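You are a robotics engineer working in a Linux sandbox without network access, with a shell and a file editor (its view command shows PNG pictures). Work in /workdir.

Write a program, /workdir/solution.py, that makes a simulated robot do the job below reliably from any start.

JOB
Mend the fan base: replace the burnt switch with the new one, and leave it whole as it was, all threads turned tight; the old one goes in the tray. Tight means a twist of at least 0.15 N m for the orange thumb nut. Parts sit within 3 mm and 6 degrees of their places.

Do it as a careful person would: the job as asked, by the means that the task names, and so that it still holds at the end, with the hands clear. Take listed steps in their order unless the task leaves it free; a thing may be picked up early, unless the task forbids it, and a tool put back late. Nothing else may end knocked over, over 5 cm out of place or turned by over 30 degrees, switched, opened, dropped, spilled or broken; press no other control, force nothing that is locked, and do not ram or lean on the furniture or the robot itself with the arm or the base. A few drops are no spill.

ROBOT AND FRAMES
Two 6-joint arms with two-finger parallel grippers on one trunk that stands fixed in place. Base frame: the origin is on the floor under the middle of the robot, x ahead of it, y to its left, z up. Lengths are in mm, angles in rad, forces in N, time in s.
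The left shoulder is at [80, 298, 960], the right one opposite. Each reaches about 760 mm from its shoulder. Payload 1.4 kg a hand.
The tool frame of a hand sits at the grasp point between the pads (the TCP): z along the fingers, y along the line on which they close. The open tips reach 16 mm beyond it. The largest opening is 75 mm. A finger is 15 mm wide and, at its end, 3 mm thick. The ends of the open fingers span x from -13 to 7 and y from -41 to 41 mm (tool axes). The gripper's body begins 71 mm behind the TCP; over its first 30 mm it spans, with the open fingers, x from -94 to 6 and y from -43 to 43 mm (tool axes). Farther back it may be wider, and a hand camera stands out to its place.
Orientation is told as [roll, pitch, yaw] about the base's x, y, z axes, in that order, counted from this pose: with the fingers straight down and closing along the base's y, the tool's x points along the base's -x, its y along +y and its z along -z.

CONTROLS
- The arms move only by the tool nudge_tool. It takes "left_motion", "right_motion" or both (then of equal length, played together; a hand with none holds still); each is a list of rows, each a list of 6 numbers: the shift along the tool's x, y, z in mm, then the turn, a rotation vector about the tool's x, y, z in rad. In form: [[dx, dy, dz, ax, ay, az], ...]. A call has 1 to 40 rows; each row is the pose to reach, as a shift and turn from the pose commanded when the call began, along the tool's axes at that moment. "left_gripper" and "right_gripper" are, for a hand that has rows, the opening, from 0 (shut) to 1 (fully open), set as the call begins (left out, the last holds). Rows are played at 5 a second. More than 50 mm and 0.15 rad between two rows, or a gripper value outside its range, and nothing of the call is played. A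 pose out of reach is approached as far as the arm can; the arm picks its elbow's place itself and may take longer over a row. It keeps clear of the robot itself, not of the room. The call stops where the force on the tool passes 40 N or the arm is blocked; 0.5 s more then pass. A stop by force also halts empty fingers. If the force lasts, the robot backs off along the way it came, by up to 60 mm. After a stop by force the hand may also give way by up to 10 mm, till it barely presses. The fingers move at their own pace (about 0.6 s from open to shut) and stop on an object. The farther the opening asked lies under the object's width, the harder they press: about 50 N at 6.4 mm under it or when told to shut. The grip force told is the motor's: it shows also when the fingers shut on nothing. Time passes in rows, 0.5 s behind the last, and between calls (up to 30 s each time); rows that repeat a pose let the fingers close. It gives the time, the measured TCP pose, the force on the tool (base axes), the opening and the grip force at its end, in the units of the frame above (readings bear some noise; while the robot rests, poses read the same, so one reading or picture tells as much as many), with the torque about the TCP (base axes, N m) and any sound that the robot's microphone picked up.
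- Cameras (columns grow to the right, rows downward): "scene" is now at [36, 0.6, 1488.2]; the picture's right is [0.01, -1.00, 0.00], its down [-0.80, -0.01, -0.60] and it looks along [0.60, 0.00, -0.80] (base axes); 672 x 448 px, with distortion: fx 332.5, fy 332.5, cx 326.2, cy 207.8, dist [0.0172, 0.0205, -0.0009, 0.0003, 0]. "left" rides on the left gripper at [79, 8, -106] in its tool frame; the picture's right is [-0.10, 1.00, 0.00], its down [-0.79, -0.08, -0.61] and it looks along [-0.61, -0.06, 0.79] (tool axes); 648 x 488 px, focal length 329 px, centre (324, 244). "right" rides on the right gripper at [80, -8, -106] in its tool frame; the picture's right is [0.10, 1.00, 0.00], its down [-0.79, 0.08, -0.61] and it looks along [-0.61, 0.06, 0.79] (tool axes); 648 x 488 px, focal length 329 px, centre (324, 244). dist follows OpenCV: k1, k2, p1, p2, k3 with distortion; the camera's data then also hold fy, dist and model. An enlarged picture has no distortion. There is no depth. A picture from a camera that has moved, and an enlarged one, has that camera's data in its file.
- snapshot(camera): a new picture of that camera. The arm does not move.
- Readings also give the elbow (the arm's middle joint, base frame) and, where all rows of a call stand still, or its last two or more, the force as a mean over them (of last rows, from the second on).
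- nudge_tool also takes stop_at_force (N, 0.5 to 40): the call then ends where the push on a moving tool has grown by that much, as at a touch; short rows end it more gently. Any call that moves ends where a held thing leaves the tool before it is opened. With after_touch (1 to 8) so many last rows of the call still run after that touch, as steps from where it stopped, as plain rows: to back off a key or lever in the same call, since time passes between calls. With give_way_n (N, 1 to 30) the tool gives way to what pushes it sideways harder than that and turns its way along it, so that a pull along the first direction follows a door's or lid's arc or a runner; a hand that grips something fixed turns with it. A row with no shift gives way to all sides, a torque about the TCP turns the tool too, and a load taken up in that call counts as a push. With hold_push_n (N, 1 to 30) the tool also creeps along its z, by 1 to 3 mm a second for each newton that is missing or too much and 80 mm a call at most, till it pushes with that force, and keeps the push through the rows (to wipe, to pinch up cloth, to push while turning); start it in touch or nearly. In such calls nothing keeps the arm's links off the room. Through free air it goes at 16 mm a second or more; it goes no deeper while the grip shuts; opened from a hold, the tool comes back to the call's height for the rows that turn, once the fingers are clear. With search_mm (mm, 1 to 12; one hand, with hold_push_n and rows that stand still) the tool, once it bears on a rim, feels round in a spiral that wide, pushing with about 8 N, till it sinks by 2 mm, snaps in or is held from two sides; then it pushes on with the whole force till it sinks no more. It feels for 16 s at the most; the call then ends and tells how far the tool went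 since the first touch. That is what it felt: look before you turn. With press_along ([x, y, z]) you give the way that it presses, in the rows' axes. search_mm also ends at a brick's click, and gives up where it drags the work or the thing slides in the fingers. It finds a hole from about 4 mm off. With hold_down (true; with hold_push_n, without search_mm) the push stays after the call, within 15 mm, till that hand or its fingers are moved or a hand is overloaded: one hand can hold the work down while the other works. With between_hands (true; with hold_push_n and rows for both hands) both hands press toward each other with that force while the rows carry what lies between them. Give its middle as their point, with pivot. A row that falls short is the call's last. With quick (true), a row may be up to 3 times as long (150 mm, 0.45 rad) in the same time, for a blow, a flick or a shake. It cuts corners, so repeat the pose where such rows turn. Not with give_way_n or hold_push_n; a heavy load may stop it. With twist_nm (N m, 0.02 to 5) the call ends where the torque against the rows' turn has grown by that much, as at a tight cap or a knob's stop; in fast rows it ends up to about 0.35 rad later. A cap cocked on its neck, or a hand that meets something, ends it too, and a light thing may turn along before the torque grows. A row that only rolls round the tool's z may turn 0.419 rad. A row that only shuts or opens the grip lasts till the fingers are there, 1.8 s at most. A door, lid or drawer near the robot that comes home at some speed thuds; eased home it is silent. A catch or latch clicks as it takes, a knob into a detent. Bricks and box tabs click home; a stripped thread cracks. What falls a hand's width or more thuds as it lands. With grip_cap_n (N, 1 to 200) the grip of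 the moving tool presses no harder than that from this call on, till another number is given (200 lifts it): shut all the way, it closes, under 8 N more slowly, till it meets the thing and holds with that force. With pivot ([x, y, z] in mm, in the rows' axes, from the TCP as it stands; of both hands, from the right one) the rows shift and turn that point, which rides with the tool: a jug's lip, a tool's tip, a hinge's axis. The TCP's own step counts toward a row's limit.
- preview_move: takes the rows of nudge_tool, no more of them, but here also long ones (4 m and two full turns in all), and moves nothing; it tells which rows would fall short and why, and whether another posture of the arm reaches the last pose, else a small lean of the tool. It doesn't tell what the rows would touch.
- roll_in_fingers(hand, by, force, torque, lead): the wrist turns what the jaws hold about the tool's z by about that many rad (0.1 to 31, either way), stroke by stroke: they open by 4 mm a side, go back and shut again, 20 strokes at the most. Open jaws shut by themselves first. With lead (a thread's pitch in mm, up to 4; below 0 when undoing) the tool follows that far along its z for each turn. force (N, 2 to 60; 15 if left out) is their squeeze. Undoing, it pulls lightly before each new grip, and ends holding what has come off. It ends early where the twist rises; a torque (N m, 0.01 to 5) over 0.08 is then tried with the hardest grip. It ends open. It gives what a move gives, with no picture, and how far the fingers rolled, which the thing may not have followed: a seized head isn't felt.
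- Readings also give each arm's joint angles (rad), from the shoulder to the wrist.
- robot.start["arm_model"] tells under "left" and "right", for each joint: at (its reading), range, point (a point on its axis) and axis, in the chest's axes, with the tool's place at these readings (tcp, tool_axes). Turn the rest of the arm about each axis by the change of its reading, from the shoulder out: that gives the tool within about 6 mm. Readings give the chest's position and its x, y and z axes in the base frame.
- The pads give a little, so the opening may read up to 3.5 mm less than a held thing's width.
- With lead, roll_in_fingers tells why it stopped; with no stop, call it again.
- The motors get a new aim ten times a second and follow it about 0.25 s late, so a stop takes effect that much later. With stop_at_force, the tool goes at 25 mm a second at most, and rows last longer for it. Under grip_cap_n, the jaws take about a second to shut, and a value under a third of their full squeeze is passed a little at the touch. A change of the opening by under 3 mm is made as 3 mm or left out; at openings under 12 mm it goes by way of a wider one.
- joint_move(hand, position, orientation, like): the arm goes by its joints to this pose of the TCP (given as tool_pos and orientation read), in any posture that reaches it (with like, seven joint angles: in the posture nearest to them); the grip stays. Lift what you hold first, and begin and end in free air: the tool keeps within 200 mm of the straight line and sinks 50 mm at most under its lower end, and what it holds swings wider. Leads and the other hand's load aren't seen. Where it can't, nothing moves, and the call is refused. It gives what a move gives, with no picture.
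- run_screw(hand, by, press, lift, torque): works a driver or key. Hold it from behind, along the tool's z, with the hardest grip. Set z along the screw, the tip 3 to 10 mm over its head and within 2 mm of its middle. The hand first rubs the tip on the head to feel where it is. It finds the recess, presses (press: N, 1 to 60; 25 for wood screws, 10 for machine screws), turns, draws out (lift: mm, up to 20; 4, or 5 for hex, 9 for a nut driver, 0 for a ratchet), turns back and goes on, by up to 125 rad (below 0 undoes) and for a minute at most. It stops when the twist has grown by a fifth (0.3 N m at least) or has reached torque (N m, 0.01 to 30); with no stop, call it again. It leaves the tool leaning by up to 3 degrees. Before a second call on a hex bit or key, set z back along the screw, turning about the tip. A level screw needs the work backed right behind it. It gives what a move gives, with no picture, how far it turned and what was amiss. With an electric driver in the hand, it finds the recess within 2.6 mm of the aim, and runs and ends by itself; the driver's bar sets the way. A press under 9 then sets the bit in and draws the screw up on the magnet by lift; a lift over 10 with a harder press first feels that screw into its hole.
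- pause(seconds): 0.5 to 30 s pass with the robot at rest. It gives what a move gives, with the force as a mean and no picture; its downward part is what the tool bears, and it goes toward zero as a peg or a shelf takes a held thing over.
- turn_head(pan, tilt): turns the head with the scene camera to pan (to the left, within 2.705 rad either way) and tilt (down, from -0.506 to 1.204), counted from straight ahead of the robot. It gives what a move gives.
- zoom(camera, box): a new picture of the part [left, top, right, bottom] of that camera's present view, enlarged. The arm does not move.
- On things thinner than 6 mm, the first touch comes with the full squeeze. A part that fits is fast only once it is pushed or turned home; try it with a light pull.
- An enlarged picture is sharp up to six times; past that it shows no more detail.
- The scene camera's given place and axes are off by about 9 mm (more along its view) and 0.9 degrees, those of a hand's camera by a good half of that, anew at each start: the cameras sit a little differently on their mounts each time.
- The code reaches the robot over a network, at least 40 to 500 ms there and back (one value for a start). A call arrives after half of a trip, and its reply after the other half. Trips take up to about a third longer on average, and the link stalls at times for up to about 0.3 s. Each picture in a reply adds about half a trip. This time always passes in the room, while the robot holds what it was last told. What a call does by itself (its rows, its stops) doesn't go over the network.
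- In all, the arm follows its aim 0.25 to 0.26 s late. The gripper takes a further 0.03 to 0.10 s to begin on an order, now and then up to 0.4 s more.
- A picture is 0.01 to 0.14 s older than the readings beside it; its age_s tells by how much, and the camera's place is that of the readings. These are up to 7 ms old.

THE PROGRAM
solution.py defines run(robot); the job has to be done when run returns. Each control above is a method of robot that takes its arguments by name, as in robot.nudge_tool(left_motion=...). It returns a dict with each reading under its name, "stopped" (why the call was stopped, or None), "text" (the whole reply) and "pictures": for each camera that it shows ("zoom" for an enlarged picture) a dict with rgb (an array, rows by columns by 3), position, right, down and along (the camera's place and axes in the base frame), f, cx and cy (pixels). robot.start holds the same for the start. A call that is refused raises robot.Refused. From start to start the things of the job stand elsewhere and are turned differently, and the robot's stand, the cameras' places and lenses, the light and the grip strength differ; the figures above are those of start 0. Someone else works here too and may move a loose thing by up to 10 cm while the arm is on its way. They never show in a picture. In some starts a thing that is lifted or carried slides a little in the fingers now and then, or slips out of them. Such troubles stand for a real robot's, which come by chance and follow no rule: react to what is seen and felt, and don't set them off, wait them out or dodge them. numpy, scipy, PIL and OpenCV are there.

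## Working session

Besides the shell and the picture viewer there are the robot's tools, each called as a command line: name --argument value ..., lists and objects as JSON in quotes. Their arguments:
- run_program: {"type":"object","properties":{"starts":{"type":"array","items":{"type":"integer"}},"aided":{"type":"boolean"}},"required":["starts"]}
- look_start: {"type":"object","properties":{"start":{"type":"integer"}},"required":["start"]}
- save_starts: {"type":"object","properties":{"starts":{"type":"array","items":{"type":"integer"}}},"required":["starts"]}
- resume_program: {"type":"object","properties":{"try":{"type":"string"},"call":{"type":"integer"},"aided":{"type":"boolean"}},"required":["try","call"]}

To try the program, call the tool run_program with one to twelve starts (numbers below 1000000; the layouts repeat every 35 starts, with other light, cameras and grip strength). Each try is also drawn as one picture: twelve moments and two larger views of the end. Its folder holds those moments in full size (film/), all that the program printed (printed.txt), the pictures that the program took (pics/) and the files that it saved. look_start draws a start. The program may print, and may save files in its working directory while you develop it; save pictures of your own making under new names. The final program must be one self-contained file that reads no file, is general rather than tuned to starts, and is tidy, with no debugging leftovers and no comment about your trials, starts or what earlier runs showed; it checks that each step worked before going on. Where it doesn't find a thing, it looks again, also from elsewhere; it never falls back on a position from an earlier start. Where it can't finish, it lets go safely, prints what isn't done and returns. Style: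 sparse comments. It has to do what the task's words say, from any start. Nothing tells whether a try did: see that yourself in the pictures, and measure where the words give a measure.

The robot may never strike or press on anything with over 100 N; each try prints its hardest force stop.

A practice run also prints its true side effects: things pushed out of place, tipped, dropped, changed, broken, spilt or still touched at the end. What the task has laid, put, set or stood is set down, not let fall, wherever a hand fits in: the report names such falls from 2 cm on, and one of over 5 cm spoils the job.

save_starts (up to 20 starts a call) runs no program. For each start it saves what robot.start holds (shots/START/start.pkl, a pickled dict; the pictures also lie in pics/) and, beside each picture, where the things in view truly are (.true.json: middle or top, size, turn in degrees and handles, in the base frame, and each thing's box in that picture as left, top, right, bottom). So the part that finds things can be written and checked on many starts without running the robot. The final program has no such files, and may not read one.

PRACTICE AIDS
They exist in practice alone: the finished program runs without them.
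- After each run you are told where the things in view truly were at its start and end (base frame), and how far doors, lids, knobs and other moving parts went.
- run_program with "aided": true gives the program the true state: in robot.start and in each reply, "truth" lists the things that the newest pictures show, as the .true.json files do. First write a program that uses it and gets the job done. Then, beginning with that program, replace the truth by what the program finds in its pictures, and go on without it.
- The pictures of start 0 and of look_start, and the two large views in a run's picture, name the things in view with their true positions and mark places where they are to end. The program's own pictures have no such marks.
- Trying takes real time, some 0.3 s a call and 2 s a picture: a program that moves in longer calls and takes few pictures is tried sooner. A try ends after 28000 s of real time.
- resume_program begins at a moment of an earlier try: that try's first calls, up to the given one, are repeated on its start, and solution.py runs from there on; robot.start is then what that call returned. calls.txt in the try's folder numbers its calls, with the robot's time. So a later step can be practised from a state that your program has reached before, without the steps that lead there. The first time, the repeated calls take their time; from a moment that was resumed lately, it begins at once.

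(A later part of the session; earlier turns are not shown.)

```bash
cd /workdir && cat src/c_vis.py src/e_arm.py
```

```text
# ---------------------------------------------------------------- pictures

LAYERS = {'grey': lambda r, g, b: (r + g + b) / 3, 'warm': lambda r, g, b: r - b, 'blue': lambda r, g, b: b - r,
          'red': lambda r, g, b: r - g, 'pale': lambda r, g, b: np.minimum(r, b)}


class View:
    """A picture. told is the camera's place as the robot gives it, cam the best estimate of it."""

    def __init__(self, pic):
        self.rgb = np.ascontiguousarray(pic['rgb'])
        self.f, self.c = float(pic['f']), np.array([pic['cx'], pic['cy']], float) - 0.5
        if pic.get('dist') is not None:
            lens = np.array([[self.f, 0, self.c[0]], [0, pic.get('fy', self.f), self.c[1]], [0, 0, 1]])
            flat = lens.copy()
            flat[1, 1] = self.f
            self.rgb = cv2.undistort(self.rgb, lens, np.array(pic['dist'], float), None, flat)
        self.h, self.w = self.rgb.shape[:2]
        axes = np.c_[pic['right'], pic['down'], pic['along']]
        self.told = pose(Rotation.from_matrix(axes).as_matrix(), pic['position'])
        self.cam = self.told
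        self.hand = []
        self.cache = {}

    def project(self, Pc):
        Pc = np.asarray(Pc, float)
        return Pc[..., :2] / np.maximum(Pc[..., 2:], 1.) * self.f + self.c

    def pixel(self, P):
        return self.project(apply(inv(self.cam), P))

    def on_plane(self, uv, z):
        uv = (np.asarray(uv, float) - self.c) / self.f
        d = np.concatenate([uv, np.ones(uv.shape[:-1] + (1,))], -1) @ self.cam[:3, :3].T
        return self.cam[:3, 3] + d * ((z - self.cam[2, 3]) / np.minimum(d[..., 2:], -1e-3))

    def inside(self, uv, margin=2):
        return (uv > margin).all(-1) & (uv < np.array([self.w, self.h]) - 1 - margin).all(-1)

    def shows(self, Pc, blockers=()):
        """Which points, given in the camera's frame, are in plain sight."""
        seen = self.inside(self.project(Pc)) & (Pc[:, 2] > 10)
        for s in self.hand:
            seen &= ~s.hides(np.zeros(3), Pc, 0.5)
        for s in blockers:
            seen &= ~s.hides(np.zeros(3), Pc, -0.3)
        return seen

    def layer(self, name):
        if name not in self.cache:
            self.cache[name] = LAYERS[name](*cv2.GaussianBlur(self.rgb.astype(np.float32), (0, 0), 0.7).transpose(2, 0, 1))
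        return self.cache[name]

    def slopes(self, name, blur):
        if (name, blur) not in self.cache:
            im = cv2.GaussianBlur(self.layer(name), (0, 0), blur)
            g = np.dstack([cv2.Sobel(im, cv2.CV_32F, 1, 0), cv2.Sobel(im, cv2.CV_32F, 0, 1)]) * (blur / 8)
            self.cache[name, blur] = g / (np.linalg.norm(g, axis=2, keepdims=True) + 4)
        return self.cache[name, blur]

    def sample(self, name, uv):
        uv = np.asarray(uv, np.float32)
        flat = uv.reshape(-1, uv.shape[-2], 2)
        return cv2.remap(self.layer(name), flat[..., 0], flat[..., 1], cv2.INTER_LINEAR,
                         borderMode=cv2.BORDER_REPLICATE).reshape(uv.shape[:-1])


class Edges:
    """Points along a thing's edges: place, direction, the side on which the layer is higher, and that layer."""

    def __init__(self):
        self.P, self.D, self.B, self.layer = np.zeros((0, 3)), np.zeros((0, 3)), np.zeros((0, 3)), np.zeros(0, 'U6')

    def add(self, P, D, B, layer):
        self.P = np.r_[self.P, P]
        self.D = np.r_[self.D, np.broadcast_to(D, P.shape)]
        self.B = np.r_[self.B, np.broadcast_to(B, P.shape)]
        self.layer = np.r_[self.layer, np.broadcast_to(layer, len(P))]
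        return self

    def line(self, a, b, high=(0, 0, 0), layer='grey', n=8):
        a, b = np.array(a, float), np.array(b, float)
        t = (np.arange(n)[:, None] + 0.75) / (n + 0.5)
        return self.add(a + (b - a) * t, unit(b - a), np.array(high, float), layer)

    def loop(self, corners, inward, layer='grey', step=4.):
        """A level outline; inward is 1 if the inside is higher, -1 if lower, 0 if it may be either."""
        for a, b in zip(corners, np.roll(corners, -1, 0)):
            self.line(a, b, inward * np.cross(UP, unit(b - a)), layer, max(2, int(np.linalg.norm(b - a) / step + 0.3)))
        return self

    def ring(self, middle, r, inward, layer='grey', n=24):
        a = np.arange(n) * 2 * np.pi / n
        out = np.c_[np.cos(a), np.sin(a), 0 * a]
        return self.add(middle + r * out, np.cross(UP, out), -inward * out, layer)

    def join(self, other, T=np.eye(4)):
        return self.add(apply(T, other.P), other.D @ T[:3, :3].T, other.B @ T[:3, :3].T, other.layer)

    def only(self, keep):
        return Edges().add(self.P[keep], self.D[keep], self.B[keep], self.layer[keep])

    def seen(self, view, T, blockers=()):
        """The part in plain sight, with the thing at T and the blockers in the camera's frame."""
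        return self.only(view.shows(apply(T, self.P), blockers))


def match_edges(view, e, T, reach):
    """For each point: the best step in the picture within reach, the edge's normal and a weight."""
    Pc = apply(T, e.P)
    uv = view.project(Pc)
    t = view.project(Pc + e.D @ T[:3, :3].T * 0.1) - uv
    t /= np.maximum(np.linalg.norm(t, axis=1, keepdims=True), 1e-9)
    n = np.c_[-t[:, 1], t[:, 0]]
    sign = np.sign(((view.project(Pc + e.B @ T[:3, :3].T * 0.1) - uv) * n).sum(1))[:, None]
    s = span(np.ceil(reach) + 1, 0.5)
    grid = uv[:, None, None] + span(1.5, 1.5)[:, None, None] * t[:, None, None] + s[:, None] * n[:, None, None]
    profile = np.zeros((len(uv), len(s)))
    for name in set(e.layer):
        profile[e.layer == name] = view.sample(name, grid[e.layer == name]).mean(1)
    g, s = profile[:, 2:] - profile[:, :-2], s[1:-1]
    g = np.where(sign == 0, np.abs(g), g * sign) * view.inside(uv)[:, None]
    peak = np.zeros_like(g)
    peak[:, 1:-1] = g[:, 1:-1] * ((g[:, 1:-1] >= g[:, :-2]) & (g[:, 1:-1] > g[:, 2:]) & (g[:, 1:-1] > 2))
    i, j = np.arange(len(g)), np.argmax(np.sqrt(np.abs(peak)) * np.exp(-0.5 * (s / reach) ** 2), 1)
    top, j = peak[i, j], np.clip(j, 1, len(s) - 2)
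    a, b, c = g[i, j - 1], g[i, j], g[i, j + 1]
    off = s[j] + np.clip(0.25 * (a - c) / np.minimum(a - 2 * b + c, -1e-6), -0.5, 0.5)
    return uv + n * off[:, None], n, top / (top + 8.)


class Fit:
    """Moves a model (T takes it to the camera's frame) onto the picture's edges.

    spread is the covariance of the twist from the pose that was expected."""

    def __init__(self, view, e, T, reaches, spread, expected=None):
        expected = T if expected is None else expected
        stiff = np.linalg.inv(np.diag(np.square(spread)) if np.ndim(spread) == 1 else spread)
        self.T, self.share, self.count, self.info = T, 0., 0, np.zeros((6, 6))
        if len(e.P) < 6:
            return
        for reach in reaches:
            q, n, w = match_edges(view, e, T, reach)
            scale = max(0.5, reach / 3)
            for _ in range(3):
                Pc = apply(T, e.P)
                r = ((view.project(Pc) - q) * n).sum(1)
                G = np.c_[n, -(n * Pc[:, :2]).sum(1) / Pc[:, 2]] * (view.f / Pc[:, 2:]) @ T[:3, :3]
                J = np.c_[G, np.cross(e.P, G)]
                weight = w / (1 + (r / scale) ** 2) ** 2 / (4 * scale ** 2)
                self.info = J.T @ (J * weight[:, None])
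                T = T @ twist(np.linalg.solve(self.info + stiff, -J.T @ (weight * r) - stiff @ untwist(inv(expected) @ T)))
        self.good = (np.abs(r) < max(0.8, reaches[-1] / 3)) & (w > 0)
        self.T, self.share, self.count = T, self.good.mean(), int(self.good.sum())


def score_poses(view, e, Ts, blur=1.5):
    """How well the model's edges agree with the picture at each of many poses, from 0 to 1."""
    if len(e.P) == 0:
        return np.zeros(len(Ts))
    scores = []
    P, D, B = (x.astype(np.float32) for x in (e.P, e.D, e.B))
    for chunk in np.array_split(np.asarray(Ts, np.float32), 1 + len(Ts) * max(len(P), 16) // 300000):
        Rt = chunk[:, :3, :3].transpose(0, 2, 1)
        Pc, Dc, Bc = P @ Rt + chunk[:, None, :3, 3], D @ Rt, B @ Rt
        xy = Pc[..., :2] / np.maximum(Pc[..., 2:], 1)
        t = Dc[..., :2] - xy * Dc[..., 2:]
        n = t[..., ::-1] * np.float32([-1, 1]) / (np.linalg.norm(t, axis=2, keepdims=True) + 1e-9)
        sign = np.sign((n * (Bc[..., :2] - xy * Bc[..., 2:])).sum(2))
        uv = (xy * view.f + view.c).astype(np.float32)
        total = 0
        for name in set(e.layer):
            k = e.layer == name
            s = (cv2.remap(view.slopes(name, blur), uv[:, k, 0], uv[:, k, 1], cv2.INTER_LINEAR) * n[:, k]).sum(2)
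            total = total + (np.where(sign[:, k] == 0, s, np.maximum(s * sign[:, k], 0)) ** 2).sum(1)
        scores.append(total / len(P))
    return np.concatenate(scores)


def best_pose(view, e, Ts, blur=1.5, most=120):
    thinned = e.only(np.arange(len(e.P)) % (1 + len(e.P) // most) == 0)
    return Ts[score_poses(view, thinned, Ts, blur).argmax()]


def finger_edges(width):
    e = Edges()
    for side in (1, -1):
        flip, out = np.array([1, side, 1]), np.array([0, side, 0])
        for a, b, sign, n in [((5.9, 3.45, 13), (5.85, 6.88, -6), 1, 10), ((6.23, 8.51, -13), (6.21, 19.86, -40), 1, 14),
                              ((6.57, 0.03, 17.13), (-4.64, -0.06, 17.09), -1, 5),
                              ((-4.64, -0.06, 17.09), (-17.05, 0.01, 4), -1, 8), ((-17.05, 0.01, 4), (-31.94, 0.94, -13), -1, 12)]:
            e.line(a * flip + out * width / 2, b * flip + out * width / 2, sign * out, n=n)
        e.line((6.57, side * (width / 2 + 0.3), 16), (6.57, side * (width / 2 + 2.2), 16), UP, n=3)
    return e


def find_mount(view, hand, width):
    """Where a hand's camera truly sits in the tool frame, from the outline of the fingers."""
    e, told = finger_edges(width), inv(TOLD_MOUNT[hand])
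    T = best_pose(view, e, grid_moves(span(14, 1), span(14, 1), span(24, 3)) @ told)
    fit = Fit(view, e, T, [4, 3, 2, 2], (8, 8, 8, .007, .007, .007), told)
    return inv(fit.T), fit.share


# ---------------------------------------------------------------- one arm

def adjoint(T):
    R, p = T[:3, :3], T[:3, 3]
    return np.block([[R, np.cross(p, R.T).T], [np.zeros((3, 3)), R]])


class Arm:
    """Moves an arm by true poses. Its readings are off by joint angles and a shift, which pictures keep track of."""

    def __init__(self, robot, hand):
        self.robot, self.hand = robot, hand
        self.mount = TOLD_MOUNT[hand]
        self.error = np.zeros(9)
        self.doubt = np.diag(np.square([.02, .02, .02, .04, .04, .04, 4, 4, 4]))
        self.fixed_at = None
        self.take(robot.start)
        self.cmd = self.reading

    def take(self, reply):
        h = self.hand
        self.reply = reply
        self.reading = pose(Rotation.from_euler('xyz', reply[h + '_orientation']).as_matrix() @ FINGERS_DOWN, reply[h + '_tool_pos'])
        self.width = reply[h + '_width']
        self.force = np.array(reply.get(h + '_mean force', reply[h + '_wrist_force']), float)
        self.torque = np.array(reply[h + '_ft_torque'], float)

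    def true_of(self, reading):
        return shift(*self.error[6:]) @ forward(self.hand, solve_arm(self.hand, reading)[0] + self.error[:6])

    def joints_for(self, T):
        return solve_arm(self.hand, shift(*-self.error[6:]) @ T)[0] - self.error[:6]

    def reading_for(self, T):
        return forward(self.hand, self.joints_for(T))

    @property
    def pose(self):
        return self.true_of(self.reading)

    def spare(self, T):
        """Positive if the arm reaches T with some stretch and some travel of each joint left."""
        q, stretch = solve_arm(self.hand, shift(*-self.error[6:]) @ T)
        q = q - self.error[:6]
        bend = q[2] - FOREARM_ANGLE
        return min((stretch - 2) / 100, bend - 0.12, np.minimum(q - Q_LOW, Q_HIGH - q).min() - 0.04)

    def send(self, commands, grip=None, **options):
        """Plays commanded poses; gives why the call was stopped, if it was."""
        for i in range(0, len(commands), 40):
            part = commands[i:i + 40]
            call = {self.hand + '_motion': [untwist(inv(self.cmd) @ P).tolist() for P in part]}
            if grip is not None:
                call[self.hand + '_gripper'] = float(np.clip(grip / 75, 0, 1))
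            reply = self.robot.nudge_tool(**call, **options)
            self.take(reply)
            short = any(k.startswith(self.hand) and 'out of reach' in k for k in reply)
            self.cmd = self.reading if reply['stopped'] or short else part[-1]
            trace('send', self, len(part), grip, options)  # DEV
            if reply['stopped'] or short:
                return reply['stopped'] or 'out of reach'
        return None

    def follow(self, poses, grip=None, wait=0, rest=0, step=20., turn=0.1, **options):
        """Goes through true poses on straight lines, after wait rows and before rest rows of standing still."""
        commands = [self.cmd] * wait
        last = self.cmd
        for T in poses:
            commands += between(last, self.reading_for(T), step, turn)
            last = commands[-1]
        return self.send(commands + [last] * rest, grip, **options)

    def grip(self, width, **options):
        self.send([self.cmd] * 2, width, **options)

    def settle(self, T, point=(0, 0, 0), near=0.6, tries=4):
        """Trims the command until the readings put the given point of the tool where T has it."""
        for _ in range(tries):
            now = self.pose
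            miss = apply(T, point) - apply(now, point)
            lean = rotvec(T[:3, :3] @ now[:3, :3].T)
            if np.linalg.norm(miss) < near and np.linalg.norm(lean) < 0.8 * DEG:
                break
            R = rot(0.7 * lean) @ self.cmd[:3, :3]
            self.send(between(self.cmd, pose(R, apply(self.cmd, point) + 0.8 * miss - R @ point)) * 1)
        return np.linalg.norm(apply(T, point) - apply(self.pose, point))

    def picture(self, box=None):
        if box is None:
            view = View(self.robot.snapshot(camera=self.hand)['pictures'][self.hand])
        else:
            view = View(self.robot.zoom(camera=self.hand, box=[int(x) for x in box])['pictures']['zoom'])
        self.reading = view.reading = view.told @ inv(TOLD_MOUNT[self.hand])
        view.cam = self.pose @ self.mount
        view.hand = placed(hand_solids(self.width), inv(self.mount))
        return view

    def sight(self, view, edges, place, blockers=()):
        """Corrects the arm's error by a fixed thing in the view: edges and blockers in its frame, at place."""
        doubt = self.doubt.copy()
        if self.fixed_at is not None:
            d, a = gap(self.fixed_at, view.reading)
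            far = 0.3 + min(d / 100 + a, 2.)
            doubt += np.diag(np.square([.0025] * 6 + [0.6] * 3)) * far
        tool = self.true_of(view.reading)
        q = solve_arm(self.hand, view.reading)[0] + self.error[:6]
        J = -adjoint(inv(place) @ tool) @ np.c_[jacobian(self.hand, q), np.r_[tool[:3, :3].T, np.zeros((3, 3))]]
        spread = J @ doubt @ J.T
        expected = inv(tool @ self.mount) @ place
        e = edges.seen(view, expected, placed(blockers, expected))
        T = expected
        wide = np.sqrt(spread[0, 0] + spread[1, 1]) > 6
        if wide:
            T = best_pose(view, e, expected @ grid_moves(span(30, 3), span(30, 3), span(12, 6), span(.08, .04)), 3)
            T = Fit(view, e, T, [12, 10, 6], spread * 9, expected).T
        else:
            T = best_pose(view, e, expected @ grid_moves(span(6, 1.5), span(6, 1.5), span(3, 3)), 2)
        fit = Fit(view, edges.seen(view, T, placed(blockers, T)), T, [6, 4, 2, 2], spread * 2, expected)
        trace('sight', self, view, fit, expected)  # DEV
        if fit.count < 40 or fit.share < 0.4:
            return False
        goal = place @ inv(fit.T) @ inv(self.mount)
        gain = doubt @ J.T @ np.linalg.inv(spread)
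        for _ in range(3):
            self.error += gain @ untwist(inv(place) @ self.true_of(view.reading) @ inv(goal) @ place)
        self.doubt = np.linalg.inv(np.linalg.inv(doubt) + J.T @ np.linalg.inv(np.linalg.inv(fit.info + 1e-9 * np.eye(6)) + spread * 1e-3) @ J)
        self.fixed_at = view.reading
        view.cam = self.true_of(view.reading) @ self.mount
        return True
```

```bash
cd /workdir && cat dev/devlog.py dev/main.py dev/mk.sh dev/io_.py dev/mont.py; cat dev/ba.py
```

```text
import pickle, time
np.set_printoptions(precision=2,suppress=True,linewidth=220)
LOGF=open('log.txt','w')
FDEV=[np.eye(4)]
def log(*a):
    print(*a,file=LOGF,flush=True)
def rel(T):
    D=inv(FDEV[0])@T
    return D[:3,3]
def trace(kind,arm,*a):
    if kind=='send':
        r=arm.reply
        extra={k:v for k,v in r.items() if not k.startswith(('left_','right_','chest','head','truth','text','pictures')) and k!='t' and v is not None and 'joints allow' not in k}
        log(f"  {r['t']:.1f} {arm.hand[0]} n{a[0]} g{a[1]}",'at',rel(arm.pose).round(1),'lag',(arm.reading[:3,3]-arm.cmd[:3,3]).round(1),np.degrees(rotvec(arm.reading[:3,:3]@arm.cmd[:3,:3].T)).round(1),'F',arm.force.round(1),'M',arm.torque,'w',arm.width,r[arm.hand+'_finger_force'],a[2] or '',extra or '')
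    elif kind=='sight':
        view,fit,exp=a
        d=inv(view.cam@fit.T)@view.cam@exp
        tool=arm.true_of(view.reading); new=view.cam@exp@inv(fit.T)@inv(arm.mount)
        log('  sight',arm.hand[0],round(fit.share,2),fit.count,'change',(new[:3,3]-tool[:3,3]).round(1),np.degrees(rotvec(new[:3,:3]@tool[:3,:3].T)).round(2),'at',rel(new).round(1))
def truth(robot,name,cam='scene'):
    r=robot.snapshot(camera=cam)
    log('   truth',[(t['name'],t.get('centre'),t['size'],t['yaw'],t.get('tilt'),t.get('foot_top_z')) for t in r.get('truth',[]) if name in t['name']])
    return r
BASE_EDGES=Edges().loop(outline(90,100,81,20),1,'pale').loop(outline(87,97,81,18.24),-1,'pale').loop(outline(105,135,12),1,'warm',8)
BLOCK=[block(86,96,25,79,cut=18),block(18.5,56,80,121)]
def nutpose(F,n,yaw,lean,dz=0):
    R=tool_axes(yaw,lean); G=np.array([1,0,9.])
    zz=82+7*np.cos(lean)+5.5*np.sin(lean)+dz
    return pose(R,apply(F,[n[0],n[1],zz])-R@G)
def run(robot):
    F=pose(None,[380,150,740]); FDEV[0]=F
    A=Arm(robot,'left')
    A.mount,sh=find_mount(View(robot.start['pictures']['left']),'left',75); log(A.mount[:3,3],sh)
    look=lambda:A.sight(A.picture(),BASE_EDGES,F,BLOCK)
    A.follow([pose(tool_axes(0),[330,200,930])],rest=2,step=30); look()
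    # touch test
    T=F@pose(tool_axes(80*DEG),[-55,-30,110]); A.follow([shift(z=40)@T,T],grip=0,rest=2); look(); A.settle(T); look()
    for z in range(102,88,-2):
        A.follow([F@pose(tool_axes(80*DEG),[-55,-30,z])],rest=2)
    look()
    A.follow([shift(z=40)@T],grip=38)
    n=(-56,68); lean=20*DEG
    for yaw in (45,-45):
        T=nutpose(F,n,yaw*DEG,lean,25); A.follow([T],rest=2); look()
    T=nutpose(F,n,-45*DEG,lean); A.follow([T],rest=1); look(); A.settle(T)
    for k in range(14):
        log('stroke',k)
        A.grip(0,grip_cap_n=30)
        A.follow([nutpose(F,n,y*DEG,lean,k*0.25) for y in np.linspace(-45,45,13)[1:]],turn=0.149,rest=1)
        T=A.pose
        A.send([shift(z=7)@A.cmd]*2); up=A.pose[2,3]-T[2,3]; log('up',up)
        truth(robot,'nut')
        if up>5: break
        A.send([shift(z=-7)@A.cmd]*1)
        A.follow([nutpose(F,n,y*DEG,lean,k*0.25) for y in np.linspace(45,-45,13)[1:]],grip=38,wait=3,turn=0.149,rest=1)
    A.follow([shift(z=25)@A.pose],rest=1); look()
    A.picture([224,140,440,300]); truth(robot,'')
cd /workdir; cat src/*.py dev/devlog.py dev/main.py > solution.py
import json, numpy as np
from PIL import Image
def load(path):
    path=path.replace('.png','').replace('.json','')
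    d=json.load(open(path+'.json'))
    d={k:(np.array(v) if isinstance(v,list) else v) for k,v in d.items()}
    d['rgb']=np.array(Image.open(path+'.png').convert('RGB'))
    return d
import sys
from PIL import Image, ImageDraw
# mont.py out cols scale files...
out,cols,sc=sys.argv[1],int(sys.argv[2]),float(sys.argv[3]); fs=sys.argv[4:]
ims=[Image.open(f).convert('RGB') for f in fs]
w=int(max(i.width for i in ims)*sc); h=int(max(i.height for i in ims)*sc)
W=Image.new('RGB',(w*cols,h*((len(ims)+cols-1)//cols)))
for j,im in enumerate(ims):
    im=im.resize((int(im.width*sc),int(im.height*sc)),Image.LANCZOS)
    ImageDraw.Draw(im).text((3,3),fs[j].split('/')[-1],fill=(255,255,0))
    W.paste(im,(w*(j%cols),h*(j//cols)))
W.save(out)
import sys; sys.path.insert(0,'/workdir/dev')
exec(open('/workdir/dev/kin.py').read()); exec(open('/workdir/dev/vis.py').read())
from io_ import load
from scipy.optimize import least_squares
from PIL import Image
np.set_printoptions(precision=2,suppress=True,linewidth=200)
def d6(x): return pose(rot(x[3:]),x[:3])
def draw(view,e,T,sc=2,col=(255,0,255),img=None,box=None):
    if img is None: img=cv2.resize(view.rgb,None,fx=sc,fy=sc,interpolation=cv2.INTER_CUBIC)
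    if e is None: return img
    uv=view.project(apply(T,e.P))
    for u in uv:
        if np.abs(u).max()<1e4: cv2.circle(img,tuple(np.round(((u+0.5)*sc-0.5)*16).astype(int)),14,col,-1,cv2.LINE_AA,4)
    return img
def sheet(ims,cols,path):
    h=max(i.shape[0] for i in ims); w=max(i.shape[1] for i in ims)
    W=np.zeros((h*((len(ims)+cols-1)//cols),w*cols,3),np.uint8)
    for j,i in enumerate(ims): W[h*(j//cols):h*(j//cols)+i.shape[0],w*(j%cols):w*(j%cols)+i.shape[1]]=i
    Image.fromarray(W).save(path)
def ba(views,Ts,model,par,free,reaches,fixposes=False,verbose=True,prior=0.02,group=None,T0=None,sig=None):
    """model(par,i,T)->Edges ; Ts model->camera"""
    Ts=[T.copy() for T in Ts]; par=dict(par)
    for reach in reaches:
        M=[match_edges(v,model(par,i,T),T,reach) for i,(v,T) in enumerate(zip(views,Ts))]
        for it in range(3):
            grp=list(range(len(views))) if group is None else group
            n=max(grp)+1; nf=len(free)
            H=np.zeros((6*n+nf,)*2); g=np.zeros(6*n+nf); allr=[]
            for i,(v,T,(q,nn,off,w)) in enumerate(zip(views,Ts,M)):
                e=model(par,i,T)
                f=lambda P,TT:((v.project(apply(TT,P))-q)*nn).sum(1)
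                r=f(e.P,T)
                J=[]
                for k in range(6):
                    x=np.zeros(6); x[k]=1e-3 if k<3 else 1e-5
                    J.append((f(e.P,T@d6(x))-r)/x[k])
                for k in free:
                    p2=dict(par); p2[k]+=1e-3
                    e2=model(p2,i,T)
                    J.append((f(e2.P,T)-r)/1e-3 if len(e2.P)==len(e.P) else 0*r)
                J=np.array(J).T
                ww=w/(1+(r/max(0.4,reach/4))**2)**2
                idx=np.r_[6*grp[i]:6*grp[i]+6,6*n:6*n+nf]
                H[np.ix_(idx,idx)]+=J.T@(J*ww[:,None]); g[idx]+=J.T@(ww*r)
                allr.append(r[w>0])
            H+=np.diag(np.r_[np.tile([1e9 if fixposes else 1e-2]*3+[1e13 if fixposes else 100]*3,n),[prior]*nf])
            if T0 is not None:
                for i in range(len(views)):
                    if grp.index(grp[i])==i:
                        D=inv(T0[i])@Ts[i]; k=np.arange(6*grp[i],6*grp[i]+6)
                        H[k,k]+=1/np.array(sig)**2; g[k]+=np.r_[D[:3,3],rotvec(D[:3,:3])]/np.array(sig)**2
            x=-np.linalg.solve(H,g)
            Ts=[T@d6(x[6*grp[i]:6*grp[i]+6]) for i,T in enumerate(Ts)]
            for k,dx in zip(free,x[6*n:]): par[k]+=dx
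    if verbose:
        sd=np.sqrt(np.diag(np.linalg.inv(H))[6*n:])*0.4
        print('med res',np.array([np.median(np.abs(r)) for r in allr]))
        print(', '.join(f'{k}={par[k]:.2f}({s:.2f})' for k,s in zip(free,sd)))
    return Ts,par
```

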